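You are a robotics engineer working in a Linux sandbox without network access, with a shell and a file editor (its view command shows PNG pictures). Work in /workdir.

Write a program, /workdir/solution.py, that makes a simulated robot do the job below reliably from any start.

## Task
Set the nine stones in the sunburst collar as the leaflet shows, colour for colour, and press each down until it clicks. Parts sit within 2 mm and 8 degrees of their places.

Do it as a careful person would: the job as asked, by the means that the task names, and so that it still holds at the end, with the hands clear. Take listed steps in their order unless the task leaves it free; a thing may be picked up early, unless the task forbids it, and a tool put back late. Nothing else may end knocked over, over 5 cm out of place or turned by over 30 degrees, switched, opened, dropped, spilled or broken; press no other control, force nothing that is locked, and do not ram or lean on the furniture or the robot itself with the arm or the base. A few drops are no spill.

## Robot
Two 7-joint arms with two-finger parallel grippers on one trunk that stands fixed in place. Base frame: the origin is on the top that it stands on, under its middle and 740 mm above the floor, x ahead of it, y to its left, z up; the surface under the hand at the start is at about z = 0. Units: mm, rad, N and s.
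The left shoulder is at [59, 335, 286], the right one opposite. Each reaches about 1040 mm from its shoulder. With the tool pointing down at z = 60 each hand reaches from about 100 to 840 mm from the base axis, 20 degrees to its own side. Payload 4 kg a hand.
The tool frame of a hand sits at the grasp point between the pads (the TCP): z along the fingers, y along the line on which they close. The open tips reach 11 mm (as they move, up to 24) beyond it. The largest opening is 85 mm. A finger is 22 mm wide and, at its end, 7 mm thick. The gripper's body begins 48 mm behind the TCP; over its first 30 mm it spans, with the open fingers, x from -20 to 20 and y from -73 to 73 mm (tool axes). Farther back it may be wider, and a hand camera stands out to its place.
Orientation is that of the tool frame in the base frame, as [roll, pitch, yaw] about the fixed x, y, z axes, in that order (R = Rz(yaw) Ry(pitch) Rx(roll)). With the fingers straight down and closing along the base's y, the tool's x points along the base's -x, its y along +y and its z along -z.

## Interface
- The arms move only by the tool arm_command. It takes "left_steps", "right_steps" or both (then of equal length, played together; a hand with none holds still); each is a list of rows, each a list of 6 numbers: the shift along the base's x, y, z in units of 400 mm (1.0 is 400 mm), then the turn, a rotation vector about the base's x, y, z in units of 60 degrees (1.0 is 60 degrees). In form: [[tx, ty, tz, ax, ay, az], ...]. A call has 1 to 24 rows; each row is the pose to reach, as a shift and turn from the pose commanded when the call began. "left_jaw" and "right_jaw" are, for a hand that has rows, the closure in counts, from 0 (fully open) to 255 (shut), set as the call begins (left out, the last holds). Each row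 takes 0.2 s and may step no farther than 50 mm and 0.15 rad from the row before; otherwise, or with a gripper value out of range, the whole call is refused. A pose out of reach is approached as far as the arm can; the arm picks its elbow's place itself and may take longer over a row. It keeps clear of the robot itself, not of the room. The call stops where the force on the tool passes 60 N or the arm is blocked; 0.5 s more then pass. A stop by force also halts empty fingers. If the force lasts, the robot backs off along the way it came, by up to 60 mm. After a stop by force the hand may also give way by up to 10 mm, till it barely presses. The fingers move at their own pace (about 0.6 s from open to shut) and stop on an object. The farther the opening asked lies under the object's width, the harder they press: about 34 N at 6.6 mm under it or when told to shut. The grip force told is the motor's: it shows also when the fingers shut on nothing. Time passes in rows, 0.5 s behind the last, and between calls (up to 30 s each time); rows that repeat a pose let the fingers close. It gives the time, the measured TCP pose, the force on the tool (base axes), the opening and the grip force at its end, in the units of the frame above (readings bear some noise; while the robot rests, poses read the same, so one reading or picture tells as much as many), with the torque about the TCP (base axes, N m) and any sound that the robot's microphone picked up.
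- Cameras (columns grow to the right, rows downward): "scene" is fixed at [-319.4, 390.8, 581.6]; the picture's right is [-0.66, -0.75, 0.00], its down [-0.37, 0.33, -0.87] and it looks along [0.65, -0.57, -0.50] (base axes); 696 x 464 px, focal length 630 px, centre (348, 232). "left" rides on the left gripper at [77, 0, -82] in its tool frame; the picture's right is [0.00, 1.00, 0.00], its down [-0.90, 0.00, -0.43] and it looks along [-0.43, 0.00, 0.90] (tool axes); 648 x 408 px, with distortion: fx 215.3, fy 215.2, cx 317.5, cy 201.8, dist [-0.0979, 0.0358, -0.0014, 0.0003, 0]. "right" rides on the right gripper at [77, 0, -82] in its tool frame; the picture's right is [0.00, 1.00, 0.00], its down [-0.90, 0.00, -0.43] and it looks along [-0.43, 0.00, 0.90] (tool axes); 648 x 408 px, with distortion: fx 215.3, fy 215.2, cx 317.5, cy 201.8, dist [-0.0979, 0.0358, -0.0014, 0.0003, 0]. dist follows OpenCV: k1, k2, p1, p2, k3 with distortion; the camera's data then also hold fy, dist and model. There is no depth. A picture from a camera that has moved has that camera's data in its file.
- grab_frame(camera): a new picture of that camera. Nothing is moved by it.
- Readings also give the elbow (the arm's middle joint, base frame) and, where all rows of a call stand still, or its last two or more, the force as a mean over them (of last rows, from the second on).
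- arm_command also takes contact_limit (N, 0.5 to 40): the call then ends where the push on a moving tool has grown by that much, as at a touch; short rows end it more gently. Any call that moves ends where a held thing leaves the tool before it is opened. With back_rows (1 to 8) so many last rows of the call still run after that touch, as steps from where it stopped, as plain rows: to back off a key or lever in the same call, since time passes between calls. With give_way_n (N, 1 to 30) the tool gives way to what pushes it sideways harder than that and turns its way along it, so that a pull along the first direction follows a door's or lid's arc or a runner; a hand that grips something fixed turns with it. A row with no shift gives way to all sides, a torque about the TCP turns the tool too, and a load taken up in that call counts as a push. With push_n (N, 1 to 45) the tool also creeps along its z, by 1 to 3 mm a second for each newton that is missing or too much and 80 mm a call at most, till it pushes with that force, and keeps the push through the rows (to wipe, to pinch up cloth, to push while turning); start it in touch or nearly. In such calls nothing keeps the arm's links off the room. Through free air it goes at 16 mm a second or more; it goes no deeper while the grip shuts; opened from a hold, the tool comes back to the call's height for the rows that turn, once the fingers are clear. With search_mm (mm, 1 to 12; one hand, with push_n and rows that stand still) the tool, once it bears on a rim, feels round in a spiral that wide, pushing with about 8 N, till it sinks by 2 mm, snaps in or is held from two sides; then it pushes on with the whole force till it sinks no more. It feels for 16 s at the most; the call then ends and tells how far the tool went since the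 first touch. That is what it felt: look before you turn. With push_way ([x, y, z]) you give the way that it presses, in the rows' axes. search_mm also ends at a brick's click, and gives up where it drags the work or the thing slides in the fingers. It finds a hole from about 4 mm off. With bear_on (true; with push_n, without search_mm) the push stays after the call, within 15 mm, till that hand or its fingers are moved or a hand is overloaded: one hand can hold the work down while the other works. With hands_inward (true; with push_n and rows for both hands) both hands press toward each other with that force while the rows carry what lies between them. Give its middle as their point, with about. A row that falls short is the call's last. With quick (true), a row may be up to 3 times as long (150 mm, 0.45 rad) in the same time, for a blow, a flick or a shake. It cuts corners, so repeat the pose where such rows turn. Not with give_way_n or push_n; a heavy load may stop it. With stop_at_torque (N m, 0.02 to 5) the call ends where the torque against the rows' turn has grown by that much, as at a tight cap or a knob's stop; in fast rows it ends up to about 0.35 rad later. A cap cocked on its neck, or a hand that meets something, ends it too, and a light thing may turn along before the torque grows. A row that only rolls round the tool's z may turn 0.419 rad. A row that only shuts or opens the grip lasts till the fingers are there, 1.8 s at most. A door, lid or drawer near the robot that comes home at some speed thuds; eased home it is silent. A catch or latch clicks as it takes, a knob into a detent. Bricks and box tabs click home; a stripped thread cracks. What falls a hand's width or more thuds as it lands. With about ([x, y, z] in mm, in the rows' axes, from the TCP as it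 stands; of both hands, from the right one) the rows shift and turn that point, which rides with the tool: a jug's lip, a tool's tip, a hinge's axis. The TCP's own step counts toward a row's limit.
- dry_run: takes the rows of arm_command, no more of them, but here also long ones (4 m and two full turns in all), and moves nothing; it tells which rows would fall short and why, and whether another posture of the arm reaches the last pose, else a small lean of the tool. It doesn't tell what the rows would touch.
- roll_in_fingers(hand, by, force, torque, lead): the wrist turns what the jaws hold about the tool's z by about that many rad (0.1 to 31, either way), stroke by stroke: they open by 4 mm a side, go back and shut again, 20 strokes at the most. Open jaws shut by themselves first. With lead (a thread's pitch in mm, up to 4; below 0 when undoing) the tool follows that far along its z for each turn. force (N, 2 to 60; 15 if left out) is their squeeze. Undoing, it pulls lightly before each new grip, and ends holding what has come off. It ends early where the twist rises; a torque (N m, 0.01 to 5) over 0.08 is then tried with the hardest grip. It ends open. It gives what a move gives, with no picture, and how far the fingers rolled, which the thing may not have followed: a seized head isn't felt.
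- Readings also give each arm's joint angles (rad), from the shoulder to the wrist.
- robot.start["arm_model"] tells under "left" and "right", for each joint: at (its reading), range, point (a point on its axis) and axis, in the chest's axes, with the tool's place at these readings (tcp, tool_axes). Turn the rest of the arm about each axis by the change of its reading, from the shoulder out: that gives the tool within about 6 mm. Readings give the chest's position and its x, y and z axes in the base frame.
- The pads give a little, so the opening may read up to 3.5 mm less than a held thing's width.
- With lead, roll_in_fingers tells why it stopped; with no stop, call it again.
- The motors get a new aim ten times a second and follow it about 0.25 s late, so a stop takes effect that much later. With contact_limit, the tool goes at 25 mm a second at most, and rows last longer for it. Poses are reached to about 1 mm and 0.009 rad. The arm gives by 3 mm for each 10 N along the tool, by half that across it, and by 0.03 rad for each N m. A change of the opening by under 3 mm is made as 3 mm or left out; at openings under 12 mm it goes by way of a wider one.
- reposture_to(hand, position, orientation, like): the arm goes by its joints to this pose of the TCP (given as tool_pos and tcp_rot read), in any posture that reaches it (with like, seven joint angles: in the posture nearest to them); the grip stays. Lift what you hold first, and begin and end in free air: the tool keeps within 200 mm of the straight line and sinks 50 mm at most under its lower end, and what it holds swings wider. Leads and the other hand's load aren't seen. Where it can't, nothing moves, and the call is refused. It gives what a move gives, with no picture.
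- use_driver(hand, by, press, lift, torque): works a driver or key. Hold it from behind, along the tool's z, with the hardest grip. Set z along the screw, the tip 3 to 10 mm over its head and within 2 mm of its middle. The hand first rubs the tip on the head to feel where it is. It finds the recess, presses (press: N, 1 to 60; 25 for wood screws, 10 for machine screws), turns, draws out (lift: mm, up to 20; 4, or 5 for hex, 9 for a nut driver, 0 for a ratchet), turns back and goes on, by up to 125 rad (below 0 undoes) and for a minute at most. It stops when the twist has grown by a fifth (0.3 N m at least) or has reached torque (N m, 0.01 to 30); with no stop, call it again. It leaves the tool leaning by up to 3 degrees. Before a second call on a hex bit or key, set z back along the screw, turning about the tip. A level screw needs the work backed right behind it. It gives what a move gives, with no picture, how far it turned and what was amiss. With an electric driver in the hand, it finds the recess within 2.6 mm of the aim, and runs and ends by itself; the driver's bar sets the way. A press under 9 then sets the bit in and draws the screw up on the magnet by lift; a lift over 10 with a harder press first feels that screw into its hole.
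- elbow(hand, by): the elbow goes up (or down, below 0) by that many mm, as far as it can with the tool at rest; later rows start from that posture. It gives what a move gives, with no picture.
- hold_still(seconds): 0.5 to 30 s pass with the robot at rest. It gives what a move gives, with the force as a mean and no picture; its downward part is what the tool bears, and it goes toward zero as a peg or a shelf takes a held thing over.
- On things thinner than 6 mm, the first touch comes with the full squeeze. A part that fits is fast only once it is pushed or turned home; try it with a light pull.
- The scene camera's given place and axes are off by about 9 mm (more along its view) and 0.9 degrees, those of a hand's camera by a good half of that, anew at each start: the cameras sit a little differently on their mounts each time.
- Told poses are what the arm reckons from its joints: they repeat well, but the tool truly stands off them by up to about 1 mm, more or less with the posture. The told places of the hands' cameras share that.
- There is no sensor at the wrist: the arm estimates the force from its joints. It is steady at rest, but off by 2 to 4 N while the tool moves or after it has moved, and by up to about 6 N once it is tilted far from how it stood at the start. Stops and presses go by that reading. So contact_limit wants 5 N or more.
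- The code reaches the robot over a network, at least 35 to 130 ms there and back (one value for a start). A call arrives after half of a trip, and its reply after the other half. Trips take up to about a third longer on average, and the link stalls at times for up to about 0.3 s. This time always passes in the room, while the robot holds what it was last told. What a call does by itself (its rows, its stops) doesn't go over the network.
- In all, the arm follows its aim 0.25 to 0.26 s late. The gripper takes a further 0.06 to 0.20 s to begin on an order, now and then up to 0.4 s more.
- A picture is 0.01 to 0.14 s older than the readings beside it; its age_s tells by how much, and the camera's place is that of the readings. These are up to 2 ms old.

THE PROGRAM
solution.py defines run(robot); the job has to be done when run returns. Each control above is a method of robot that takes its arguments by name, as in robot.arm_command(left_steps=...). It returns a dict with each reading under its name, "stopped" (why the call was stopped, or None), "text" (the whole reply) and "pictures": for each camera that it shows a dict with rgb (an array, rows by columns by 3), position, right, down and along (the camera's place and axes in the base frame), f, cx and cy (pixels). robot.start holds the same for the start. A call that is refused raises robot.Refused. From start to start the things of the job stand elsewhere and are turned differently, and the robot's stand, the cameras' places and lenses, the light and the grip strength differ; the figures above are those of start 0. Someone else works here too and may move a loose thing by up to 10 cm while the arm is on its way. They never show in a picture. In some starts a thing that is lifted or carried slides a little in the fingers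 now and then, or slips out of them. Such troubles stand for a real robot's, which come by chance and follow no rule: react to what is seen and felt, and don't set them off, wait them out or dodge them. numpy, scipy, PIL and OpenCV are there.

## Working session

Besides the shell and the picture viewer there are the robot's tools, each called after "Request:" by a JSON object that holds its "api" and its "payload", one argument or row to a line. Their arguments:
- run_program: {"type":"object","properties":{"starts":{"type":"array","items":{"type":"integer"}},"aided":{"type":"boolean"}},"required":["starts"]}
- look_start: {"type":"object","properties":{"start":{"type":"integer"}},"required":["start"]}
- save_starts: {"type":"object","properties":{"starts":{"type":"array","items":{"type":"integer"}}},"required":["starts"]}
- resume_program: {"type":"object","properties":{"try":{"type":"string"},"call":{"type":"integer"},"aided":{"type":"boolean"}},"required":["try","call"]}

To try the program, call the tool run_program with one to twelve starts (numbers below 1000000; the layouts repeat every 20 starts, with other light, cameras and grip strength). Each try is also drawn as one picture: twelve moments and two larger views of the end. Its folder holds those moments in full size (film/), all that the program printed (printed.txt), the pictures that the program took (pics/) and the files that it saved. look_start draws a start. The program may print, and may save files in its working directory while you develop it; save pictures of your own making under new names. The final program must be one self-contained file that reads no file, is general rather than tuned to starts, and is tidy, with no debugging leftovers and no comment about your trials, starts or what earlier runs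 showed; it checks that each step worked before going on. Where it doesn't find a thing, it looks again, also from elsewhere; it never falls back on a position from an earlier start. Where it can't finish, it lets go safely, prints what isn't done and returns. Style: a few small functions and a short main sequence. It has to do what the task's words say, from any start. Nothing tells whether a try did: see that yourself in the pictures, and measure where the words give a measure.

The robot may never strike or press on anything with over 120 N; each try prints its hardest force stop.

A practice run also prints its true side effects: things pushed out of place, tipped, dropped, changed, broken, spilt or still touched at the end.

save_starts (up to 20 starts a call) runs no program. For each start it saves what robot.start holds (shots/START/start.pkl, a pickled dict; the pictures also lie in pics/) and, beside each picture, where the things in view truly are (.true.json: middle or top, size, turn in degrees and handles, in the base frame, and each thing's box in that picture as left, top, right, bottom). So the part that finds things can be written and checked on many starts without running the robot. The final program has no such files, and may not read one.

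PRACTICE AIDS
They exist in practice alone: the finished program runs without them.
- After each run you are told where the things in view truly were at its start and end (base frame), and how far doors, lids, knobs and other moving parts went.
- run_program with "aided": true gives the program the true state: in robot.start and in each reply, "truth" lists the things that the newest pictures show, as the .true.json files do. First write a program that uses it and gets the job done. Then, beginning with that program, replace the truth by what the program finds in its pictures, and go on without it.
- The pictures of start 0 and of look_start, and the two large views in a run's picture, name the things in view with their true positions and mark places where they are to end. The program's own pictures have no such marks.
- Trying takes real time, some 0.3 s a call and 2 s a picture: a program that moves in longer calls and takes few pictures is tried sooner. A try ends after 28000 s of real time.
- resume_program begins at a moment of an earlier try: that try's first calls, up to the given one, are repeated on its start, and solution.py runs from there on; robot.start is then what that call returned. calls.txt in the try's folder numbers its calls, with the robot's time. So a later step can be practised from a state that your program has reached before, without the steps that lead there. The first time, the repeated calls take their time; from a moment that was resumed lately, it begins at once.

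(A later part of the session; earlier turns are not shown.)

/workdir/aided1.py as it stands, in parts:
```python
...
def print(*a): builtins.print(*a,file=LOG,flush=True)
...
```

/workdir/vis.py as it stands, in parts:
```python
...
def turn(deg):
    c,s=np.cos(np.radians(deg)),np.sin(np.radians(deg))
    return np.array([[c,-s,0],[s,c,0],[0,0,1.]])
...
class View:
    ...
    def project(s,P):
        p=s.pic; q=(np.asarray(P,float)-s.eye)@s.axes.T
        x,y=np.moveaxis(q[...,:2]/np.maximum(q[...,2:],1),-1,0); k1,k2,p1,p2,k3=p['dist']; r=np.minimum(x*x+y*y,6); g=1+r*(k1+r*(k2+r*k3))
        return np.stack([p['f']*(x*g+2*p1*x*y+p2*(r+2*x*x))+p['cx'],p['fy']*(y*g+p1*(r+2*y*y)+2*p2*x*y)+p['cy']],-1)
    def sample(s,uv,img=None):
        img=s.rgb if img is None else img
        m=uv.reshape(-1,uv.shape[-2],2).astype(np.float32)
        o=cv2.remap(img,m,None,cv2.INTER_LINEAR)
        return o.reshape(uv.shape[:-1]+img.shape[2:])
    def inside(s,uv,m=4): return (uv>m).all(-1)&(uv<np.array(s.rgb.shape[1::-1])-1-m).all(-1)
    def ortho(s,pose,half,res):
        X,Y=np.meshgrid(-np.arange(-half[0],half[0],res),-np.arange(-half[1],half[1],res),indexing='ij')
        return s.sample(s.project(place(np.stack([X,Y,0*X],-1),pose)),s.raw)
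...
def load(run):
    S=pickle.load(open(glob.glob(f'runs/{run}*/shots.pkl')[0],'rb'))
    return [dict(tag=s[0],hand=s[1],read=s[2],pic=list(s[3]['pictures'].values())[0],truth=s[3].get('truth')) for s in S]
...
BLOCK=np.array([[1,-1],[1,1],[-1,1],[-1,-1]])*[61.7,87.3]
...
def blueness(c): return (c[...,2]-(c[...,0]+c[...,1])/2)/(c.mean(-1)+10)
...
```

```bash
cd /workdir && cat >> vis.py <<'E'

def disc(outer,inner=-1):
    r=np.hypot(*np.mgrid[-outer:outer+1,-outer:outer+1]); k=(r<=outer)&(r>inner)
    return (k/k.sum()).astype(np.float32)
def find_stones(view,centre,half,block):
    top=cv2.GaussianBlur(view.ortho([*centre,0],half,1),(0,0),.8)
    ground=cv2.medianBlur(np.clip(top,0,255).astype(np.uint8),45).astype(np.float32)+1
    r,g,b=np.moveaxis(top+5,-1,0); light=top.mean(-1)/ground.mean(-1); pale=np.ptp(top,axis=-1)<.2*top.mean(-1)+12
    masks={'red':r>1.7*np.maximum(g,b),'purple':(b>1.35*g)&(r>1.1*g),'teal':(g>1.3*r)&(b>1.3*r)&(b>.8*g),
           'black':pale&(light<.6),'white':pale&(light>1.14),'spare':g>1.45*b}
    found=[]
    for colour,mask in masks.items():
        mask=mask.astype(np.float32)
        score=cv2.filter2D(mask,-1,disc(7))-1.5*cv2.filter2D(mask,-1,disc(19,15))
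        peaks,n=ndimage.label(score>.4)
        for i in range(1,n+1):
            rc=np.array(ndimage.center_of_mass(np.maximum(score-.4,0),peaks,i)); k=tuple(rc.astype(int))
            xy=centre[:2]+np.array(half)-rc
            if (abs((xy-block[:2])@turn(block[3])[:2,:2])<BLOCK[1]+[30,0]).all(): continue
            found.append((colour,xy,score[peaks==i].max(),blueness(ground[k]),ground[k].mean()))
    return found
E
cat > t8.py <<'E'
from vis import *
import time
np.set_printoptions(suppress=True,linewidth=200)
RUNS=['009']+[f'010_start{s}/../010_start{s}' for s in (2,3,4,5,6,7,9,10,12,13,14,15)]
C=pickle.load(open('cal.pkl','rb'))
E={}
for run in RUNS:
    S=load(run)
    for s in S:
        if s['tag']!='tray': continue
        h=s['hand']; side=1 if h=='left' else -1
        m,q,g=C[run,h]; v=View(s['pic'],m,g); t0=time.time()
        F=find_stones(v,np.array([q[0],q[1]-side*220,10]),(220,200),q)
        T=[t for t in s['truth'] if 'stone' in t['name'] and 'tray' not in t['name'] and (t['centre'][1]-q[1])*side<0]
        for f in F:
            d=[np.linalg.norm(f[1]-t['centre'][:2]) for t in T]
            if min(d)<6: E.setdefault(f[0],[]).append([min(d),*f[2:]])
            else: print(run[-7:],h,'false',f[0],(f[1]-q[:2]).round(),np.round(f[2:],2)) if f[0]!='spare' else 0
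        for t in T:
            if min(np.linalg.norm(f[1]-t['centre'][:2]) for f in F)>6: print(run[-7:],h,'MISS',t['name'],t['centre'])
print(time.time()-t0)
for k,e in E.items():
    e=np.array(e); print(k,len(e),e.mean(0).round(2),e.min(0).round(2),e.max(0).round(2))
E
python t8.py
```

```text
009 left false red [ -48. -330.] [ 0.98  0.06 99.67]
009 left false purple [ 218. -112.] [ 0.81  0.04 84.67]
009 left false purple [ 217. -163.] [ 0.79  0.08 70.67]
009 left false purple [   3. -376.] [  1.     0.09 102.33]
009 left false teal [ 207. -140.] [ 0.75 -0.01 83.67]
009 left false teal [ -48. -376.] [ 1.    0.08 93.33]
009 left false black [ 219. -344.] [  0.57  -0.05 152.33]
009 left false black [ 199. -373.] [ 0.48 -0.05 88.  ]
009 left false black [ 198. -103.] [ 0.44 -0.03 41.  ]
009 left false black [171. -90.] [ 0.71 -0.03 35.  ]
009 left false black [ 170. -392.] [ 0.54 -0.05 35.67]
009 left false black [131. -85.] [  0.56   0.   108.67]
009 left false black [ 140. -400.] [ 0.5   0.   97.67]
009 left false black [ 124. -386.] [  0.4    0.   105.67]
009 left false black [ 117. -381.] [  0.41   0.   105.67]
009 left false black [ 115. -379.] [  0.4   0.  105. ]
009 left false black [ 114. -378.] [  0.4    0.   104.67]
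009 left false black [ 111. -375.] [  0.41   0.01 101.  ]
009 left false black [ 101. -136.] [  0.9    0.   114.67]
009 left false black [  98. -338.] [ 0.94  0.04 95.33]
009 left false white [217. -97.] [ 0.85  0.38 61.67]
009 left false white [ 217. -386.] [ 0.81 -0.04 50.67]
009 left false white [ 194. -122.] [ 0.79 -0.03 98.33]
009 left false white [ 186. -357.] [  0.44  -0.07 141.67]
009 left false white [170. -25.] [ 0.62 -0.02 99.33]
009 left false white [ 156. -339.] [  0.82  -0.02 104.33]
009 left false white [140. -95.] [ 0.81  0.   50.  ]
009 left false white [ 154. -282.] [  0.93  -0.01 112.67]
009 left false white [ 137. -381.] [ 0.82  0.01 50.67]
009 left false white [ 156. -134.] [  0.7   -0.   109.33]
009 left false white [158. -52.] [ 0.45 -0.   93.33]
009 left false white [ 152. -205.] [  0.89  -0.01 120.67]
009 left false white [ 151. -418.] [ 0.57 -0.01 82.67]
009 left false white [ 109. -324.] [ 0.5   0.01 99.  ]
009 left false white [ 106. -387.] [  0.7    0.01 107.33]
009 left false white [  53. -329.] [  0.91   0.07 111.33]
009 left false white [  15. -148.] [  0.97  -0.02 129.67]
009 left false white [   2. -326.] [  0.81   0.08 112.33]
009 left false white [  -3. -245.] [  0.68  -0.   139.33]
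009 left false white [-164. -374.] [ 0.73 -0.01 67.33]
009 left false white [-164. -185.] [  0.49  -0.08 115.67]
009 left false white [-165. -319.] [ 0.72  0.   97.  ]
009 left false white [-164. -139.] [  0.46  -0.08 110.33]
009 right false black [219. 213.] [ 0.65 -0.02 91.33]
009 right false black [219. 188.] [ 0.49 -0.05 87.33]
009 right false black [219. 130.] [ 0.56 -0.04 87.67]
009 right false black [218. 101.] [  0.89  -0.06 130.67]
009 right false black [194. 387.] [ 0.73 -0.01 24.33]
009 right false black [171.  22.] [ 0.67 -0.04 32.  ]
009 right false black [155. 288.] [ 0.41 -0.03 33.  ]
009 right false black [128. 300.] [ 0.44 -0.   91.33]
009 right false black [100.  53.] [ 0.87  0.   90.  ]
009 right false black [104. 279.] [  0.44  -0.   101.33]
009 right false black [ 95. 245.] [  0.92   0.   102.  ]
009 right false black [100.  22.] [ 0.68  0.01 98.33]
009 right false white [219. 172.] [  0.48  -0.05 102.  ]
009 right false white [206. 206.] [ 0.85 -0.01 94.  ]
009 right false white [197. 280.] [ 0.87 -0.02 39.67]
009 right false white [186.  38.] [  0.84  -0.05 144.33]
009 right false white [180. 201.] [  0.64  -0.   104.33]
009 right false white [170. 419.] [ 0.49 -0.03 56.33]
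009 right false white [165. 368.] [ 0.55 -0.03 37.  ]
009 right false white [130. 285.] [ 0.83 -0.01 46.33]
009 right false white [121.  23.] [ 0.71  0.01 43.67]
009 right false white [ 53. 218.] [  0.88  -0.01 115.  ]
009 right false white [ 35. 119.] [  0.93  -0.01 109.  ]
009 right false white [-97. 243.] [  0.59  -0.03 122.67]
009 right false white [-165.  287.] [ 0.72 -0.01 66.33]
009 right false white [-166.  338.] [ 0.63 -0.01 74.67]
009 right false white [-167.  231.] [ 0.77  0.01 96.33]
_start2 left false red [ -46. -331.] [ 0.98  0.03 65.33]
_start2 left false purple [   4. -376.] [ 1.    0.1  71.67]
_start2 left false teal [218. -38.] [ 0.87 -0.03 63.67]
_start2 left false teal [ -46. -376.] [ 1.    0.09 72.  ]
_start2 left false black [219. -62.] [ 0.52 -0.05 74.67]
_start2 left false black [ 217. -303.] [ 0.42  0.   38.  ]
_start2 left false black [ 181. -417.] [ 0.8  0.  17. ]
_start2 left false black [ 141. -309.] [ 0.63  0.   24.  ]
_start2 left false black [ 103. -310.] [ 0.53  0.05 73.33]
_start2 left false black [106. -21.] [ 0.61 -0.01 66.67]
_start2 left false black [  67. -281.] [ 0.49  0.02 75.67]
_start2 left false black [  54. -242.] [ 0.94  0.01 81.67]
_start2 left false black [-218.  -52.] [0.49 0.   1.  ]
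_start2 left false black [-218. -241.] [0.43 0.   1.  ]
_start2 left false black [-218. -203.] [0.43 0.   1.  ]
_start2 left false black [-218. -267.] [0.43 0.   1.  ]
_start2 left false white [ 213. -279.] [ 0.69 -0.04 77.33]
_start2 left false white [ 189. -296.] [ 0.49 -0.02 38.67]
_start2 left false white [ 154. -399.] [ 0.66 -0.01 81.33]
_start2 left false white [ 152. -104.] [ 0.91 -0.01 80.67]
_start2 left false white [  99. -290.] [ 0.79  0.01 42.67]
_start2 left false white [ 124. -337.] [ 0.43  0.02 48.33]
_start2 left false white [  94. -225.] [ 0.92 -0.05 91.33]
_start2 left false white [  82. -129.] [ 0.99 -0.06 89.  ]
_start2 left false white [  57. -332.] [ 0.92  0.07 83.67]
_start2 left false white [   4. -328.] [ 0.86  0.08 76.67]
_start2 left false white [   3. -143.] [  0.83  -0.07 101.33]
_start2 left false white [ -44. -258.] [ 0.5  -0.07 89.67]
_start2 left false white [-204. -223.] [ 0.49 -0.01 66.33]
_start2 left false white [-204. -320.] [ 0.47 -0.01 62.33]
_start2 right false black [205.  80.] [ 0.77  0.01 39.67]
_start2 right false black [195. 407.] [  0.48  -0.01 102.67]
_start2 right false black [191. 102.] [ 0.54 -0.06 91.  ]
_start2 right false black [174. 419.] [ 0.63 -0.04 25.  ]
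_start2 right false black [164.  73.] [ 0.72 -0.01 33.33]
_start2 right false black [113.  78.] [ 0.67 -0.01 99.67]
_start2 right false black [ 96. 418.] [ 0.66 -0.01 95.67]
_start2 right false black [ 78. 401.] [ 0.46 -0.01 97.  ]
_start2 right false black [ 65. 142.] [  0.91  -0.01 105.  ]
_start2 right false black [ 61. 359.] [  0.94  -0.   100.33]
_start2 right false black [-218.  256.] [0.64 0.   1.  ]
_start2 right false white [212.  92.] [  0.75  -0.04 117.  ]
_start2 right false white [190. 307.] [ 0.55 -0.05 97.67]
_start2 right false white [168. 122.] [ 0.74 -0.01 99.  ]
_start2 right false white [157.  24.] [ 0.94 -0.02 82.  ]
_start2 right false white [115.  95.] [ 0.75  0.   54.  ]
_start2 right false white [119. 418.] [ 0.68 -0.03 43.  ]
_start2 right false white [ 92. 396.] [ 0.64 -0.02 51.67]
_start2 right false white [ 92. 250.] [  0.87  -0.02 101.33]
_start2 right false white [ 69. 158.] [  0.83  -0.08 112.67]
_start2 right false white [-207.  333.] [  0.63   0.   100.67]
_start2 right false white [-207.  390.] [ 0.52 -0.02 58.  ]
_start3 left false red [ -46. -330.] [ 0.99  0.05 76.33]
_start3 left false purple [   4. -375.] [ 1.   0.1 81. ]
_start3 left false teal [ -46. -375.] [ 1.    0.07 74.  ]
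_start3 left false black [ 213. -372.] [ 0.69 -0.05 43.67]
_start3 left false black [181. -32.] [ 0.45  0.   32.  ]
_start3 left false black [ 178. -345.] [ 0.47 -0.05 74.67]
_start3 left false black [ 148. -376.] [ 0.73 -0.01 26.33]
_start3 left false black [145. -26.] [ 0.6  -0.03 24.67]
_start3 left false black [ 111. -375.] [ 0.5   0.01 83.33]
_start3 left false black [105. -22.] [ 0.72  0.01 73.67]
_start3 left false black [  87. -353.] [ 0.4   0.01 83.33]
_start3 left false black [  72. -340.] [ 0.43  0.01 86.67]
_start3 left false black [  56. -299.] [ 0.95  0.03 66.33]
_start3 left false black [-218. -193.] [0.56 0.   1.  ]
_start3 left false white [ 216. -384.] [ 0.74 -0.03 29.67]
_start3 left false white [ 197. -357.] [ 0.82 -0.08 99.67]
_start3 left false white [198. -38.] [ 0.74 -0.06 53.67]
_start3 left false white [ 184. -381.] [ 0.41 -0.01 30.33]
_start3 left false white [162. -21.] [ 0.62  0.   23.  ]
_start3 left false white [ 157. -282.] [ 0.82 -0.01 84.67]
_start3 left false white [158. -66.] [ 0.53 -0.02 78.33]
_start3 left false white [153. -89.] [ 0.87 -0.02 85.33]
_start3 left false white [ 153. -318.] [ 0.8  -0.02 90.  ]
_start3 left false white [ 114. -359.] [ 0.81 -0.01 43.33]
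_start3 left false white [126. -29.] [ 0.44 -0.01 31.33]
_start3 left false white [ 124. -305.] [ 0.58 -0.01 79.67]
_start3 left false white [ 114. -247.] [ 0.73 -0.07 97.67]
_start3 left false white [ 116. -153.] [ 0.6  -0.08 93.67]
_start3 left false white [ 105. -385.] [ 0.57  0.02 88.  ]
_start3 left false white [  53. -331.] [ 0.58  0.07 94.33]
_start3 left false white [   4. -326.] [ 0.74  0.07 89.33]
_start3 left false white [-206. -330.] [ 0.45 -0.01 56.33]
_start3 left false white [-205. -374.] [ 0.48 -0.01 66.33]
_start3 left false white [-206. -277.] [ 0.44 -0.01 68.33]
_start3 right false black [163.  36.] [ 0.42 -0.01 35.33]
_start3 right false black [164.  33.] [ 0.4  -0.01 35.33]
_start3 right false black [159. 328.] [ 0.46 -0.02 38.67]
_start3 right false black [130. 347.] [ 0.6  -0.04 32.  ]
_start3 right false black [127.  32.] [ 0.43 -0.05 28.33]
_start3 right false black [ 89. 348.] [ 0.55 -0.01 91.  ]
_start3 right false black [ 53. 294.] [ 0.93 -0.01 92.  ]
_start3 right false black [52. 91.] [ 0.9   0.12 69.67]
_start3 right false black [-218.  387.] [0.65 0.   1.  ]
_start3 right false black [-218.  333.] [0.54 0.   1.  ]
_start3 right false black [-218.  294.] [0.48 0.   1.  ]
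_start3 right false black [-219.  220.] [0.45 0.   1.  ]
_start3 right false white [218. 304.] [  0.92  -0.03 101.  ]
_start3 right false white [212. 239.] [ 0.4  -0.05 84.  ]
_start3 right false white [177.  43.] [ 0.85 -0.03 80.67]
_start3 right false white [178. 339.] [ 0.71 -0.04 43.33]
_start3 right false white [140. 416.] [ 0.46 -0.02 50.67]
_start3 right false white [ 98. 338.] [ 0.81 -0.03 46.  ]
_start3 right false white [116. 378.] [ 0.48 -0.02 70.  ]
_start3 right false white [ 77. 153.] [  0.97  -0.07 113.67]
_start3 right false white [-207.  383.] [ 0.51 -0.02 66.  ]
_start3 right false white [-207.  343.] [ 0.6  -0.01 61.33]
_start3 right false white [-207.  284.] [ 0.59  0.01 95.33]
_start4 left false red [ -49. -329.] [ 0.91  0.02 75.  ]
_start4 left false purple [   1. -374.] [ 1.    0.11 84.33]
_start4 left false teal [218. -21.] [ 0.58  0.01 62.33]
_start4 left false teal [ -49. -374.] [ 1.    0.09 90.67]
_start4 left false black [219. -43.] [ 0.57 -0.06 91.  ]
_start4 left false black [ 218. -400.] [ 0.88 -0.01 24.33]
_start4 left false black [ 187. -301.] [ 0.65 -0.05 27.33]
_start4 left false black [ 141. -296.] [ 0.53  0.   89.  ]
_start4 left false black [159. -21.] [ 0.59 -0.02 78.33]
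_start4 left false black [ 104. -239.] [ 0.92  0.01 96.33]
_start4 left false black [103. -33.] [ 0.81  0.   78.  ]
_start4 left false black [ -77. -401.] [  0.47   0.02 117.  ]
_start4 left false white [ 205. -397.] [ 0.65 -0.01 32.33]
_start4 left false white [ 197. -367.] [ 0.47 -0.09 44.33]
_start4 left false white [ 151. -286.] [ 0.8  -0.02 40.67]
_start4 left false white [ 175. -336.] [ 0.46 -0.04 84.67]
_start4 left false white [163. -88.] [ 0.93 -0.01 98.67]
_start4 left false white [160. -34.] [  0.47  -0.04 103.33]
_start4 left false white [ 150. -321.] [ 0.6  0.  92. ]
_start4 left false white [ 149. -340.] [  0.43  -0.03 106.67]
_start4 left false white [134. -42.] [ 0.48 -0.01 81.67]
_start4 left false white [  68. -231.] [  0.63  -0.02 105.67]
_start4 left false white [  54. -132.] [  0.99  -0.06 102.33]
_start4 left false white [  53. -330.] [ 0.9   0.07 85.33]
_start4 left false white [   1. -326.] [ 0.86  0.07 84.67]
_start4 left false white [-157. -219.] [ 0.87  0.   88.  ]
_start4 left false white [-157. -321.] [ 0.71 -0.01 78.67]
_start4 left false white [-158. -268.] [ 0.51 -0.02 55.67]
_start4 right false black [217.  53.] [ 0.82 -0.05 31.33]
_start4 right false black [210. 403.] [ 0.4  -0.05 35.67]
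_start4 right false black [169.  60.] [ 0.58 -0.02 96.33]
_start4 right false black [166. 418.] [ 0.72 -0.01 98.  ]
_start4 right false black [135. 394.] [  0.56  -0.02 104.33]
_start4 right false black [112. 349.] [  0.94  -0.01 108.  ]
_start4 right false black [113. 133.] [  0.94  -0.   110.33]
_start4 right false white [220. 373.] [ 0.42 -0.03 66.67]
_start4 right false white [219. 278.] [  0.56  -0.06 107.  ]
_start4 right false white [204. 120.] [  0.78   0.   112.67]
_start4 right false white [172.  77.] [ 0.78 -0.01 60.67]
_start4 right false white [202.  23.] [ 0.68 -0.03 45.  ]
_start4 right false white [199. 419.] [ 0.41 -0.03 46.  ]
_start4 right false white [147. 386.] [ 0.65 -0.02 59.  ]
_start4 right false white [167. 321.] [  0.75  -0.01 105.67]
_start4 right false white [166.  45.] [  0.91  -0.03 106.33]
_start4 right false white [165. 136.] [  0.68  -0.02 107.33]
_start4 right false white [ 93. 158.] [  0.54  -0.01 126.67]
_start4 right false white [ 95. 260.] [  0.44  -0.03 103.  ]
_start4 right false white [-162.  331.] [ 0.79  0.   90.  ]
_start4 right false white [-162.  386.] [ 0.71 -0.01 64.67]
_start5 left false red [ -47. -330.] [ 1.    0.05 83.67]
_start5 left false purple [   2. -376.] [ 1.    0.1  88.67]
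_start5 left false teal [ -48. -375.] [ 1.    0.09 83.67]
_start5 left false black [199. -20.] [ 0.41 -0.01 39.33]
_start5 left false black [178. -44.] [ 0.46 -0.02 46.67]
_start5 left false black [ 175. -320.] [ 0.5  -0.05 45.  ]
_start5 left false black [ 149. -339.] [ 0.66 -0.01 28.33]
_start5 left false black [150. -29.] [ 0.46 -0.04 24.  ]
_start5 left false black [148. -20.] [ 0.41 -0.02 20.33]
_start5 left false black [ 103. -340.] [ 0.65  0.03 84.33]
_start5 left false black [104. -22.] [ 0.75  0.01 82.33]
_start5 left false black [  64. -285.] [ 0.9   0.02 89.  ]
_start5 left false white [195. -35.] [ 0.87 -0.03 80.67]
_start5 left false white [ 195. -332.] [ 0.67 -0.05 41.67]
_start5 left false white [ 196. -158.] [ 0.82 -0.01 85.33]
_start5 left false white [ 154. -292.] [ 0.87 -0.01 86.67]
_start5 left false white [ 154. -406.] [ 0.7  -0.01 89.33]
_start5 left false white [133. -22.] [ 0.56  0.01 36.67]
_start5 left false white [ 111. -329.] [ 0.8   0.01 39.67]
_start5 left false white [ 132. -370.] [ 0.41  0.01 66.67]
_start5 left false white [ 123. -288.] [ 0.62 -0.01 76.67]
_start5 left false white [ 120. -122.] [ 0.54 -0.05 91.33]
_start5 left false white [ 102. -353.] [ 0.48  0.06 92.  ]
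_start5 left false white [  55. -330.] [  0.91   0.07 100.67]
_start5 left false white [   3. -327.] [ 0.8   0.08 97.  ]
_start5 left false white [   2. -129.] [  0.4   -0.07 121.33]
_start5 right false black [212. 254.] [ 0.61 -0.01 65.67]
_start5 right false black [213. 121.] [ 0.63 -0.06 84.67]
_start5 right false black [150.  48.] [ 0.54  0.   29.  ]
_start5 right false black [124. 336.] [ 0.58 -0.04 28.  ]
_start5 right false black [123.  44.] [ 0.69 -0.06 24.33]
_start5 right false black [ 85. 342.] [ 0.5  -0.01 79.67]
< truncated lines 261-492 >
...92.  94.] [ 0.44 -0.06 86.67]
start10 right false white [185. 119.] [ 0.52 -0.05 86.33]
start10 right false white [168. 175.] [  0.49  -0.06 116.33]
start10 right false white [157. 395.] [ 0.47 -0.02 50.67]
start10 right false white [108. 307.] [ 0.77 -0.01 54.33]
start10 right false white [126. 167.] [ 0.87 -0.01 96.67]
start10 right false white [129. 353.] [ 0.47 -0.01 58.67]
start10 right false white [113.  37.] [ 0.68 -0.02 85.  ]
start10 right false white [ 35. 187.] [ 0.88 -0.01 98.  ]
start10 right false white [ 15. 286.] [  0.6   -0.02 106.33]
start10 right false white [-127.  258.] [  0.48  -0.03 115.67]
start10 right false white [-206.  232.] [  0.74   0.01 101.  ]
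start10 right false white [-207.  331.] [ 0.58 -0.01 72.33]
start10 right false white [-207.  288.] [ 0.55 -0.01 59.67]
start12 left false red [ -48. -331.] [ 0.92  0.02 91.67]
start12 left false purple [   3. -376.] [  1.     0.14 111.  ]
start12 left false teal [ -47. -376.] [  1.     0.11 116.  ]
start12 left false black [ 217. -305.] [  0.71   0.02 110.33]
start12 left false black [ 177. -280.] [  0.69   0.01 120.33]
start12 left false black [159. -37.] [  0.91   0.02 121.67]
start12 left false black [ 158. -236.] [  0.93   0.02 121.67]
start12 left false black [ -76. -403.] [  0.49   0.03 140.67]
start12 left false white [216. -34.] [  0.83  -0.03 172.33]
start12 left false white [ 220. -242.] [  0.41   0.02 104.67]
start12 left false white [ 186. -269.] [ 0.73  0.   57.  ]
start12 left false white [ 188. -220.] [  0.74   0.02 125.  ]
start12 left false white [175. -51.] [  0.85   0.01 121.  ]
start12 left false white [164. -21.] [ 0.71  0.01 52.67]
start12 left false white [ 157. -285.] [  0.95   0.01 119.  ]
start12 left false white [ 111. -152.] [  0.98  -0.05 142.33]
start12 left false white [ 109. -248.] [  0.46  -0.01 126.  ]
start12 left false white [  54. -332.] [  0.92   0.09 101.33]
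start12 left false white [   3. -327.] [  0.79   0.09 104.33]
start12 left false white [ -37. -242.] [  0.82  -0.04 131.  ]
start12 left false white [-117. -272.] [ 0.67 -0.01 71.33]
start12 left false white [-119. -217.] [  0.84   0.02 103.33]
start12 left false white [-119. -331.] [ 0.79  0.01 99.  ]
start12 right false purple [218. 145.] [ 0.8  -0.   98.33]
start12 right false black [212. 107.] [ 0.56 -0.06 29.67]
start12 right false black [220.  55.] [ 0.41 -0.02 54.  ]
start12 right false black [181. 398.] [ 0.51  0.01 88.67]
start12 right false black [181.  95.] [  0.47   0.02 106.67]
start12 right false black [173. 102.] [  0.41   0.01 106.33]
start12 right false black [170. 390.] [ 0.4  0.  95. ]
start12 right false black [156. 378.] [ 0.47  0.   97.  ]
start12 right false black [149. 147.] [  0.9    0.01 103.33]
start12 right false black [155. 115.] [  0.47   0.02 109.67]
start12 right false black [146. 344.] [ 0.92  0.   95.67]
start12 right false black [-101.  399.] [ 0.47  0.   67.  ]
start12 right false black [-102.  200.] [  0.5   -0.06 150.  ]
start12 right false white [219. 356.] [ 0.44 -0.01 59.67]
start12 right false white [217. 177.] [  0.81  -0.04 142.67]
start12 right false white [219. 136.] [ 0.44  0.32 61.  ]
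start12 right false white [208.  49.] [  0.74  -0.03 139.  ]
start12 right false white [198. 148.] [  0.51  -0.05 116.33]
start12 right false white [181. 383.] [ 0.81  0.02 43.33]
start12 right false white [181. 112.] [ 0.76  0.02 46.33]
start12 right false white [194. 419.] [ 0.74 -0.02 45.67]
start12 right false white [195.  75.] [  0.48   0.   102.  ]
start12 right false white [165.  91.] [  0.82   0.01 113.33]
start12 right false white [158. 189.] [  0.87   0.01 109.33]
start12 right false white [158. 162.] [  0.74   0.01 110.33]
start12 right false white [ 37. 189.] [  0.89  -0.03 124.  ]
start12 right false white [ -5. 278.] [  0.73   0.   120.67]
start12 right false white [-117.  386.] [ 0.67  0.01 57.67]
start12 right false white [-118.  216.] [  0.84  -0.01 113.67]
start12 right false white [-119.  330.] [ 0.78  0.01 77.33]
start12 right false white [-120.  182.] [ 0.69  0.13 90.33]
start12 right false white [-120.  125.] [ 0.68 -0.07 99.  ]
start13 left false red [ -47. -331.] [ 0.98  0.06 99.  ]
start13 left false purple [   4. -376.] [  1.     0.09 105.  ]
start13 left false teal [ -47. -376.] [ 1.    0.07 97.  ]
start13 left false black [ 220. -344.] [  0.46  -0.05 148.  ]
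start13 left false black [ 191. -366.] [ 0.55 -0.02 34.67]
start13 left false black [ 191. -103.] [ 0.48 -0.01 36.33]
start13 left false black [163. -90.] [ 0.61 -0.04 32.  ]
start13 left false black [ 164. -378.] [ 0.48 -0.04 32.  ]
start13 left false black [ 135. -391.] [ 0.48  0.02 85.  ]
start13 left false black [133. -79.] [ 0.49 -0.   90.33]
start13 left false black [ 108. -370.] [ 0.43  0.03 94.  ]
start13 left false black [ 107. -100.] [ 0.43  0.01 99.  ]
start13 left false black [  98. -135.] [  0.92   0.01 102.  ]
start13 left false black [  98. -335.] [ 0.92  0.03 93.67]
start13 left false black [-151. -206.] [  0.53  -0.06 142.33]
start13 left false white [ 209. -368.] [  0.67  -0.04 118.  ]
start13 left false white [ 209. -103.] [ 0.5  -0.08 90.67]
start13 left false white [ 173. -124.] [ 0.58 -0.04 84.67]
start13 left false white [ 160. -339.] [  0.72  -0.03 107.33]
start13 left false white [169. -23.] [ 0.78 -0.05 75.67]
start13 left false white [ 157. -281.] [  0.83  -0.   110.33]
start13 left false white [ 137. -376.] [ 0.8  0.  39. ]
start13 left false white [136. -93.] [ 0.81 -0.01 43.33]
start13 left false white [ 151. -417.] [ 0.53 -0.03 47.  ]
start13 left false white [144. -52.] [  0.81  -0.   101.33]
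start13 left false white [ 107. -383.] [  0.72   0.03 109.  ]
start13 left false white [  55. -329.] [  0.9    0.08 114.67]
start13 left false white [   3. -326.] [  0.87   0.08 114.33]
start13 left false white [ -34. -127.] [  0.98  -0.02 125.67]
start13 left false white [ -30. -220.] [  0.43  -0.04 144.67]
start13 left false white [-158. -230.] [  0.92  -0.   121.33]
start13 left false white [-159. -136.] [  0.94  -0.   121.33]
start13 left false white [-159. -380.] [ 0.59 -0.01 64.67]
start13 left false white [-161. -183.] [  0.55  -0.04 104.  ]
start13 left false white [-161. -324.] [ 0.48 -0.01 83.33]
start13 left MISS square stone [103.0, -161.0, 10.0]
start13 right false purple [217.  23.] [ 0.94  0.49 59.33]
start13 right false purple [207. 277.] [ 0.59 -0.02 66.  ]
start13 right false purple [198. 222.] [ 0.72 -0.06 76.33]
start13 right false teal [219.  76.] [ 0.65 -0.05 89.  ]
start13 right false teal [196. 126.] [ 0.48 -0.03 86.67]
start13 right false black [216. 407.] [ 0.75 -0.01 26.33]
start13 right false black [180. 306.] [ 0.63 -0.01 33.33]
start13 right false black [146. 311.] [ 0.51 -0.01 85.33]
start13 right false black [116. 287.] [ 0.5  -0.   90.33]
start13 right false black [107.  48.] [  0.91   0.   104.67]
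start13 right false black [103. 250.] [ 0.94 -0.01 85.67]
start13 right false black [-153.  300.] [ 0.42 -0.02 80.33]
start13 right false white [219. 291.] [ 0.55 -0.03 42.  ]
start13 right false white [219.  46.] [  0.59  -0.05 126.67]
start13 right false white [204. 181.] [  0.43  -0.05 121.67]
start13 right false white [202. 246.] [ 0.47 -0.06 77.33]
start13 right false white [203. 122.] [ 0.44 -0.06 77.33]
start13 right false white [200.  79.] [  0.49  -0.03 103.33]
start13 right false white [196.  34.] [  0.81  -0.05 131.  ]
start13 right false white [200. 179.] [  0.4   -0.06 126.33]
start13 right false white [200. 205.] [ 0.42 -0.06 93.33]
start13 right false white [195. 398.] [ 0.57 -0.03 36.  ]
start13 right false white [188. 265.] [ 0.61 -0.06 78.67]
start13 right false white [148. 297.] [ 0.82  0.01 41.67]
start13 right false white [160. 250.] [  0.68  -0.05 108.33]
start13 right false white [164. 336.] [ 0.41 -0.01 70.33]
start13 right false white [139.  58.] [  0.66  -0.   112.33]
start13 right false white [135. 238.] [ 0.61 -0.02 88.33]
start13 right false white [123.  23.] [ 0.89  0.02 44.33]
start13 right false white [106. 236.] [ 0.52 -0.02 84.  ]
start13 right false white [94. 25.] [  0.85   0.01 105.33]
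start13 right false white [ 59. 298.] [  0.74  -0.04 120.67]
start13 right false white [-84. 270.] [  0.51  -0.03 111.67]
start13 right false white [-165.  287.] [ 0.78 -0.01 66.67]
start13 right false white [-166.  228.] [ 0.64  0.   97.67]
start13 right false white [-166.  333.] [ 0.52 -0.03 59.33]
start14 left false red [ -47. -330.] [ 0.99  0.04 75.67]
start14 left false purple [   3. -375.] [ 1.    0.09 81.67]
start14 left false teal [ -47. -375.] [ 1.    0.08 76.33]
start14 left false black [173. -23.] [ 0.8  -0.04 75.  ]
start14 left false black [ 171. -322.] [ 0.53 -0.04 76.33]
start14 left false black [ 140. -348.] [ 0.57 -0.03 26.67]
start14 left false black [  93. -343.] [ 0.62  0.02 83.67]
start14 left false black [  53. -285.] [ 0.93  0.02 85.  ]
start14 left false black [-218. -316.] [0.49 0.   1.  ]
start14 left false white [ 201. -145.] [ 0.82 -0.02 85.33]
start14 left false white [ 188. -334.] [ 0.62 -0.04 41.33]
start14 left false white [ 155. -282.] [ 0.8  -0.02 85.33]
start14 left false white [ 154. -305.] [ 0.61 -0.02 84.  ]
start14 left false white [ 149. -417.] [ 0.63 -0.01 36.33]
start14 left false white [ 125. -292.] [ 0.56 -0.01 74.67]
start14 left false white [ 101. -331.] [ 0.78  0.01 41.67]
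start14 left false white [ 123. -376.] [ 0.41 -0.01 41.33]
start14 left false white [ 93. -22.] [ 0.6   0.02 36.33]
start14 left false white [  55. -331.] [ 0.89  0.08 92.67]
start14 left false white [  45. -131.] [ 0.6  -0.03 94.  ]
start14 left false white [   4. -326.] [ 0.77  0.08 88.67]
start14 left false white [-205. -373.] [ 0.42 -0.01 71.33]
start14 right false black [218. 288.] [ 0.56 -0.02 35.67]
start14 right false black [220.  86.] [ 0.42  0.   36.  ]
start14 right false black [207. 419.] [ 0.58 -0.01 24.33]
start14 right false black [198. 340.] [ 0.77 -0.01 39.33]
start14 right false black [198.  32.] [ 0.63 -0.01 43.33]
start14 right false black [179. 246.] [  0.5   -0.05 104.  ]
start14 right false black [180. 129.] [ 0.42 -0.06 61.67]
start14 right false black [141. 418.] [ 0.86 -0.01 26.33]
start14 right false black [133.  59.] [ 0.85 -0.01 38.33]
start14 right false black [111. 326.] [ 0.51 -0.03 34.  ]
start14 right false black [ 73. 332.] [ 0.55  0.   95.  ]
start14 right false black [ 50. 288.] [ 0.9  0.  96. ]
start14 right false black [50. 96.] [ 0.9   0.03 77.33]
start14 right false black [-204.  358.] [ 0.59 -0.01 71.67]
start14 right false white [204.  80.] [ 0.77  0.   43.  ]
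start14 right false white [202. 293.] [ 0.92 -0.03 40.  ]
start14 right false white [201. 388.] [ 0.81 -0.03 41.  ]
start14 right false white [185. 264.] [ 0.76 -0.02 85.33]
start14 right false white [182. 112.] [  0.76  -0.03 104.33]
start14 right false white [179.  74.] [ 0.75  0.   97.  ]
start14 right false white [170. 159.] [ 0.57 -0.01 83.67]
start14 right false white [165. 259.] [ 0.5  -0.01 90.67]
start14 right false white [166. 228.] [ 0.52 -0.02 88.33]
start14 right false white [153. 314.] [ 0.67 -0.03 40.  ]
start14 right false white [151.  61.] [ 0.79 -0.01 43.33]
start14 right false white [121. 405.] [ 0.5  -0.03 43.  ]
start14 right false white [ 82. 323.] [ 0.83 -0.01 42.33]
start15 left false red [ -47. -330.] [ 0.99  0.04 77.67]
start15 left false purple [ 217. -139.] [ 0.83  0.01 59.67]
start15 left false purple [ 209. -189.] [ 0.71  0.02 45.33]
start15 left false purple [   3. -376.] [ 1.    0.09 86.  ]
start15 left false teal [ 202. -164.] [ 0.83  0.   51.  ]
start15 left false teal [ -47. -375.] [ 1.    0.09 81.67]
start15 left false black [ 162. -327.] [ 0.49 -0.03 83.67]
start15 left false black [159. -38.] [ 0.47 -0.02 35.67]
start15 left false black [ 130. -357.] [ 0.53  0.01 26.67]
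start15 left false black [  95. -358.] [ 0.5   0.05 77.  ]
start15 left false black [  60. -328.] [ 0.42  0.02 82.67]
start15 left false black [  47. -289.] [ 0.93  0.03 81.33]
start15 left false black [-218.  -69.] [0.49 0.   1.  ]
start15 left false black [-218. -143.] [0.43 0.   1.  ]
start15 left false white [218. -32.] [  0.62  -0.03 111.33]
start15 left false white [ 218. -355.] [ 0.45 -0.02 35.67]
start15 left false white [180. -23.] [ 0.66 -0.04 57.67]
start15 left false white [ 178. -341.] [ 0.64 -0.04 58.  ]
start15 left false white [ 154. -282.] [ 0.83 -0.01 83.67]
start15 left false white [156. -52.] [ 0.49 -0.01 84.67]
start15 left false white [ 151. -312.] [ 0.67  0.   86.  ]
start15 left false white [ 133. -216.] [ 0.82  0.   92.  ]
start15 left false white [ 133. -418.] [ 0.61  0.01 48.67]
start15 left false white [127. -66.] [ 0.5  0.  71. ]
start15 left false white [ 118. -297.] [ 0.54  0.   82.  ]
start15 left false white [ 101. -345.] [ 0.8   0.01 37.67]
start15 left false white [ 109. -383.] [ 0.95  0.04 80.33]
start15 left false white [ 99. -22.] [ 0.49  0.03 47.67]
start15 left false white [  64. -134.] [ 1.   -0.03 94.  ]
start15 left false white [  51. -333.] [ 0.53  0.08 93.67]
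start15 left false white [   3. -327.] [ 0.85  0.07 90.33]
start15 left false white [-203. -368.] [ 0.53 -0.01 74.33]
start15 right false black [202. 109.] [ 0.6  -0.04 96.67]
start15 right false black [201. 242.] [ 0.52 -0.04 76.33]
start15 right false black [152.  37.] [ 0.52  0.   33.  ]
start15 right false black [154.  33.] [ 0.4  -0.01 33.33]
start15 right false black [139. 322.] [ 0.43 -0.01 32.33]
start15 right false black [117. 329.] [ 0.62 -0.04 32.  ]
start15 right false black [ 78. 335.] [ 0.59 -0.01 90.67]
start15 right false black [ 51. 288.] [ 0.9  -0.01 92.67]
start15 right false black [50. 89.] [ 0.82  0.09 62.67]
start15 right false black [-205.  355.] [ 0.5  -0.01 75.67]
start15 right false white [217. 401.] [ 1.   -0.03 34.  ]
start15 right false white [195. 152.] [ 0.72 -0.02 75.  ]
start15 right false white [173.  43.] [ 0.73 -0.02 76.  ]
start15 right false white [162. 321.] [ 0.78 -0.03 36.  ]
start15 right false white [146.  64.] [ 0.53 -0.01 80.67]
start15 right false white [125. 393.] [ 0.45 -0.01 50.33]
start15 right false white [ 88. 326.] [ 0.81 -0.01 42.33]
start15 right false white [102. 363.] [ 0.42 -0.02 72.  ]
start15 right false white [ 39. 225.] [ 0.6  -0.01 95.67]
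start15 right false white [ 35. 123.] [  0.98  -0.08 102.33]
start15 right false white [-218.  358.] [ 0.59 -0.01 71.67]
0.12842631340026855
purple 26 [  2.03   0.96  -0.06 140.19] [  1.     0.52  -0.08 109.33] [  2.98   1.    -0.05 167.  ]
teal 39 [  2.02   0.96  -0.06 140.53] [  0.48   0.5   -0.08 104.33] [  3.5    1.    -0.03 177.33]
black 25 [  1.11   0.94  -0.07 134.41] [  0.15   0.5   -0.09 103.67] [  2.56   1.    -0.05 166.67]
spare 26 [  1.5    0.95  -0.08 140.64] [ 0.31  0.42 -0.1  99.33] [  3.06   1.    -0.05 172.33]
red 13 [  1.14   0.95  -0.08 138.46] [  0.36   0.64  -0.09 120.67] [  2.89   1.    -0.06 154.67]
white 13 [  2.85   0.82  -0.07 149.62] [  0.83   0.75  -0.08 139.33] [  4.84   0.89  -0.06 159.  ]
```

```bash
cd /workdir && python - <<'E'
s=open('vis.py').read()
s=s[:s.index('def disc(')]+'''def disc(outer,inner=-1):
    r=np.hypot(*np.mgrid[-outer:outer+1,-outer:outer+1]); k=(r<=outer)&(r>inner)
    return (k/k.sum()).astype(np.float32)
def find_stones(view,centre,half,block,hidden):
    top=cv2.GaussianBlur(view.ortho([*centre,0],half,1),(0,0),.8)
    ground=cv2.medianBlur(np.clip(top,0,255).astype(np.uint8),45).mean(-1)+1
    r,g,b=np.moveaxis(top+5,-1,0); light=top.mean(-1)/ground; pale=np.ptp(top,axis=-1)<.2*top.mean(-1)+12
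    masks={'red':r>1.7*np.maximum(g,b),'purple':(b>1.35*g)&(r>1.1*g),'teal':(g>1.3*r)&(b>1.3*r)&(b>.8*g),
           'black':pale&(light<.6),'white':pale&(light>1.12),'spare':g>1.45*b}
    found=[]; a=np.radians(np.arange(0,360,6)); circle=np.c_[np.cos(a),np.sin(a),0*a]
    for colour,mask in masks.items():
        mask=mask.astype(np.float32)
        score=cv2.filter2D(mask,-1,disc(7))-cv2.filter2D(mask,-1,disc(19,15))
        peaks,n=ndimage.label(score>.4)
        for rc in ndimage.center_of_mass(score-.4,peaks,range(1,n+1)):
            p=centre+[*(np.array(half)-rc),0]
            uv=view.project(p+circle*np.array([3,19])[:,None,None])
            if not view.inside(uv).all() or cv2.pointPolygonTest(hidden,tuple(uv[0].mean(0)),True)>-8: continue
            if (abs((p-block[:3])@turn(block[3]))[:2]<BLOCK[1]+[30,0]).all(): continue
            core,ring=view.sample(uv); dark,bright=np.percentile(ring.mean(-1),[25,85]); tint=np.percentile(blueness(ring),75)
            core=np.median(core.mean(-1))
            if bright>1.6*dark or tint>.045 or (colour=='white' and core<1.07*bright) or (colour=='black' and core>.65*dark): continue
            found.append((colour,p[:2],bright/dark,tint,core/bright,core/dark))
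    return found
def hand_outline(view,s,w):
    R=Rot.from_euler('xyz',s['read'][s['hand']+'_tcp_rot']).as_matrix(); p=np.array(s['read'][s['hand']+'_tool_pos'])
    pts=np.array([(x,y*k,z) for x,y,z in((13,w/2+10,26),(20,w/2+30,-20),(30,75,-50)) for k in(-1,1)])
    return cv2.convexHull(view.project(pts@R.T+p).astype(np.float32))
'''
open('vis.py','w').write(s)
s=open('t8.py').read()
s=s.replace("(220,200),q)","(220,200),q,hand_outline(v,s,85))").replace("else: print(run[-7:],h,'false',f[0],(f[1]-q[:2]).round(),np.round(f[2:],2)) if f[0]!='spare' else 0","else: FP.append((run[-7:],h,f[0],(f[1]-q[:2]).round(),np.round(f[2:],2)))").replace("E={}","E={};FP=[]")
s+="print(len(FP))\nfor f in FP[:25]: print(*f)\n"
open('t8.py','w').write(s)
E
python t8.py | tail -60
python - <<'E'
import json,glob,numpy as np
o=[]
for s in range(20):
    T={}
    for f in glob.glob(f'/workdir/shots/{s}/pics/*.true.json'):
        d=json.load(open(f)); d=d if isinstance(d,list) else d.get('things',d)
        for t in d: T[tuple(t['centre'])]=t
    c=[k for k,t in T.items() if t['name']=='sunburst collar'][0]
    st=np.array([k for k,t in T.items() if t['name'].endswith('stone')])-c
    o.append((s,int(c[0]),[(int(k[0]-c[0]),int(k[1]-c[1]),int(t['yaw']+90)) for k,t in T.items() if 'leaflet' in t['name']],int(st[:,0].min()),int(st[:,0].max()),int(abs(st[:,1]).min()),int(abs(st[:,1]).max())))
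for x in o: print(*x)
E
```

```text
009 left MISS square stone [235.0, -169.0, 10.0]
_start2 left MISS square stone [382.0, -262.0, 10.0]
_start2 left MISS drop stone [324.0, -221.0, 10.0]
_start2 left MISS drop stone [333.0, -270.0, 10.0]
_start2 left MISS spare stone [375.0, -212.0, 10.0]
_start2 right MISS round stone [361.0, 125.0, 10.0]
_start3 left MISS square stone [405.0, -231.0, 10.0]
_start3 left MISS drop stone [355.0, -180.0, 10.0]
_start3 left MISS drop stone [356.0, -230.0, 10.0]
_start3 left MISS spare stone [407.0, -180.0, 10.0]
_start3 right MISS round stone [360.0, 166.0, 10.0]
_start4 right MISS round stone [324.0, 127.0, 10.0]
_start5 left MISS square stone [412.0, -201.0, 10.0]
_start5 left MISS drop stone [360.0, -153.0, 10.0]
_start5 left MISS drop stone [363.0, -203.0, 10.0]
_start5 left MISS spare stone [412.0, -150.0, 10.0]
_start6 left MISS square stone [364.0, -214.0, 10.0]
_start6 left MISS drop stone [316.0, -162.0, 10.0]
_start6 left MISS drop stone [315.0, -212.0, 10.0]
_start6 left MISS spare stone [368.0, -163.0, 10.0]
_start6 right MISS round stone [364.0, 201.0, 10.0]
start10 left MISS square stone [374.0, -165.0, 10.0]
start10 left MISS drop stone [323.0, -115.0, 10.0]
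start10 left MISS drop stone [324.0, -166.0, 10.0]
start10 left MISS spare stone [375.0, -114.0, 10.0]
start12 right MISS drop stone [101.0, 143.0, 10.0]
start13 left MISS square stone [103.0, -161.0, 10.0]
start13 left MISS drop stone [101.0, -111.0, 10.0]
start14 left MISS square stone [332.0, -211.0, 10.0]
start14 left MISS square stone [232.0, -212.0, 10.0]
start14 left MISS spare stone [334.0, -160.0, 10.0]
start15 left MISS square stone [354.0, -212.0, 10.0]
start15 left MISS spare stone [354.0, -161.0, 10.0]
start15 right MISS round stone [322.0, 140.0, 10.0]
0.1435987949371338
purple 21 [ 2.11  1.08 -0.06  0.61  0.65] [ 1.02  1.02 -0.07  0.5   0.54] [ 3.01  1.2  -0.05  1.37  1.43]
teal 32 [ 2.06  1.07 -0.06  0.65  0.69] [ 0.48  1.04 -0.07  0.53  0.58] [ 3.52  1.17 -0.04  1.18  1.24]
black 16 [ 1.15  1.06 -0.06  0.3   0.31] [ 0.38  1.02 -0.07  0.21  0.22] [ 2.56  1.17 -0.05  0.47  0.5 ]
spare 19 [ 1.34  1.07 -0.06  0.76  0.81] [ 0.31  1.02 -0.07  0.41  0.44] [ 2.72  1.15 -0.05  1.41  1.49]
red 8 [ 1.07  1.1  -0.07  0.53  0.58] [ 0.35  1.06 -0.07  0.44  0.49] [ 3.    1.21 -0.05  0.7   0.77]
white 13 [ 2.8   1.05 -0.07  1.34  1.41] [ 0.8   1.02 -0.07  1.27  1.34] [ 4.71  1.11 -0.05  1.54  1.58]
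9
009 left black [ 219. -344.] [ 1.11 -0.05  0.49  0.54]
_start5 left white [   1. -127.] [1.43 0.01 1.07 1.53]
_start7 left black [ 208. -372.] [1.6  0.   0.3  0.48]
start10 left black [ 218. -106.] [1.05 0.01 0.3  0.31]
start12 right black [-101.  399.] [1.38 0.   0.46 0.64]
start13 left black [ 220. -344.] [ 1.1  -0.04  0.52  0.57]
start14 right black [198. 340.] [ 1.03 -0.02  0.19  0.19]
start14 right black [198.  32.] [1.03 0.   0.25 0.25]
start14 right black [141. 417.] [ 1.51 -0.02  0.2   0.31]Traceback (most recent call last):
  File "<stdin>", line 8, in <module>
IndexError: list index out of range
```

```bash
cd /workdir && python - <<'E'
import json,glob,numpy as np
for s in range(20):
    T={}
    for f in glob.glob(f'/workdir/shots/{s}/pics/*.true.json'):
        d=json.load(open(f)); d=d if isinstance(d,list) else d.get('things',d)
        for t in d: T[tuple(t['centre'])]=t
    c=[k for k,t in T.items() if t['name']=='sunburst collar']
    st=np.array([k for k,t in T.items() if t['name'].endswith('stone')])
    print(s,c and c[0][:2],[(int(k[0]),int(k[1]),int(t['yaw']+90)) for k,t in T.items() if 'leaflet' in t['name']],len(st) and (int(st[:,0].min()),int(st[:,0].max())))
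print([t for t in T.values() if 'leaflet' in t['name']][0])
E
grep -h -o "stopped in row[^']*" runs/010_start*/log.txt | sed 's/[0-9]\+/N/g' | sort | uniq -c; grep -h -o "\['[^s][^]]*\]" runs/010_start*/log.txt | sed 's/[0-9]\+/N/g' | cut -c1-170| sort | uniq -c | sort -rn | head
python - <<'E'
import sys; sys.path.insert(0,'/workdir')
import os; os.chdir('/workdir')
from vis import *
S=load('010_start3/../010_start3')
for s in S:
    if s['tag'].startswith('set'): print(s['read']['text'][:1500].split('truth')[0]); print(s['read']['stopped'], list(s['read'].keys())); break
E
```

```text
0 (311.0, -55.0) [(590, -22, 10)] (195, 365)
1 (261.0, 45.0) [(521, 37, -4)] (137, 271)
2 [] [(572, 38, -4)] (263, 382)
3 (311.0, -5.0) [(590, 90, -9)] (254, 407)
4 (261.0, -55.0) [(521, 60, -1)] (194, 324)
5 (311.0, -5.0) [(604, 41, 0)] (177, 412)
6 (311.0, -5.0) [(580, -42, 3)] (256, 368)
7 (261.0, -55.0) [(498, -91, 0), (509, -540, 0)] (134, 308)
8 (261.0, -5.0) [(540, 56, -3)] (205, 358)
9 (261.0, -55.0) [(511, -75, -4)] (149, 295)
10 (311.0, 45.0) [(565, 25, 10)] (208, 375)
11 (311.0, -5.0) [(546, 50, -3)] (178, 382)
12 [] [(475, -62, 4), (459, -540, 0)] (101, 297)
13 (261.0, 45.0) [(493, 118, 1)] (101, 311)
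14 (311.0, -5.0) [(586, 63, 6)] (196, 334)
15 (311.0, -5.0) [(571, -35, -10)] (221, 354)
16 (311.0, -5.0) [(533, -15, -1)] (223, 374)
17 (311.0, -5.0) [(574, 59, -11)] (143, 389)
18 (311.0, -5.0) [(584, 53, 2)] (183, 388)
19 (311.0, -5.0) [(585, 79, -12)] (213, 377)
{'name': 'collar leaflet', 'centre': [585.0, 79.0, 133.0], 'size': [420.0, 193.0, 265.0], 'yaw': -102.0, 'tilt': 0, 'foot_top_z': [0.0, 265.0], 'box': [36, 183, 332, 367]}
     90 stopped in row N (left hand): the force on the tool changed by as much as was asked; the commanded pose now l
     62 stopped in row N (left hand): the force on the tool changed by as much as was asked; the commanded pose now li
      2 stopped in row N (left hand): the held thing left the tool; the commanded pose is now the measured one
     81 stopped in row N (right hand): the force on the tool changed by as much as was asked; the commanded pose now 
     16 stopped in row N (right hand): the force on the tool changed by as much as was asked; the commanded pose now l
      1 stopped in row N (right hand): the held thing left the tool; the commanded pose is now the measured one
     43 ['heard: snap', 'stopped in row N (right hand): the force on the tool changed by as much as was asked; the commanded pose now ']
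     39 ['heard: snap', 'stopped in row N (left hand): the force on the tool changed by as much as was asked; the commanded pose now l']
      1 ['left hand out of reach, approached as far as the arm can: row N (row N: the arm would meet the other arm; shor']
t: 85.6
left_tool_pos: [260.9, 479.5, 320.7]
left_tcp_rot: [-3.138, -0.002, -1.571]
left_contact_force: [1.1, -0.8, -0.6]
left_wrist_torque: [0.07, 0.22, 0.01]
left_gripper_width: 85.2
left_grip_force: 0.1
left_joint angles: [-0.6, -0.134, 0.042, 1.939, 0.003, 1.337, 2.211]
left_elbow: [11.0, 303.0, 703.0]
right_tool_pos: [344.8, -4.2, 54.4]
right_tcp_rot: [-3.142, 0.005, 3.14]
right_contact_force: [0.0, -0.6, -0.1]
right_wrist_torque: [-0.21, 0.07, 0.25]
right_gripper_width: 19.7
right_grip_force: 26.0
right_joint angles: [0.435, 0.754, -0.632, 1.874, 0.658, 0.73, 1.693]
right_elbow: [320.9, -216.1, 595.1]
right joints allow a turn about the tool's z of: [6.283, -1.745]
chest position: [-0.1, -0.1, 285.7]
chest axes: [[1.0, 0.0, 0.0], [0.0, 1.0, 0.0], [0.0, 0.0, 1.0]]
heard: snap
stopped in row 16 (right hand): the force on the tool changed by as much as was asked; the commanded pose now lies on the row's line, as far along as the tool got
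stopped in row 16 (right hand): the force on the tool changed by as much as was asked; the commanded pose now lies on the row's line, as far along as the tool got ['stopped', 'text', 't', 'left_tool_pos', 'left_tcp_rot', 'left_contact_force', 'left_wrist_torque', 'left_gripper_width', 'left_grip_force', 'left_joint angles', 'left_elbow', 'right_tool_pos', 'right_tcp_rot', 'right_contact_force', 'right_wrist_torque', 'right_gripper_width', 'right_grip_force', 'right_joint angles', 'right_elbow', "right joints allow a turn about the tool's z of", 'chest position', 'chest axes', 'heard', 'stopped in row 16 (right hand)', 'truth']
```

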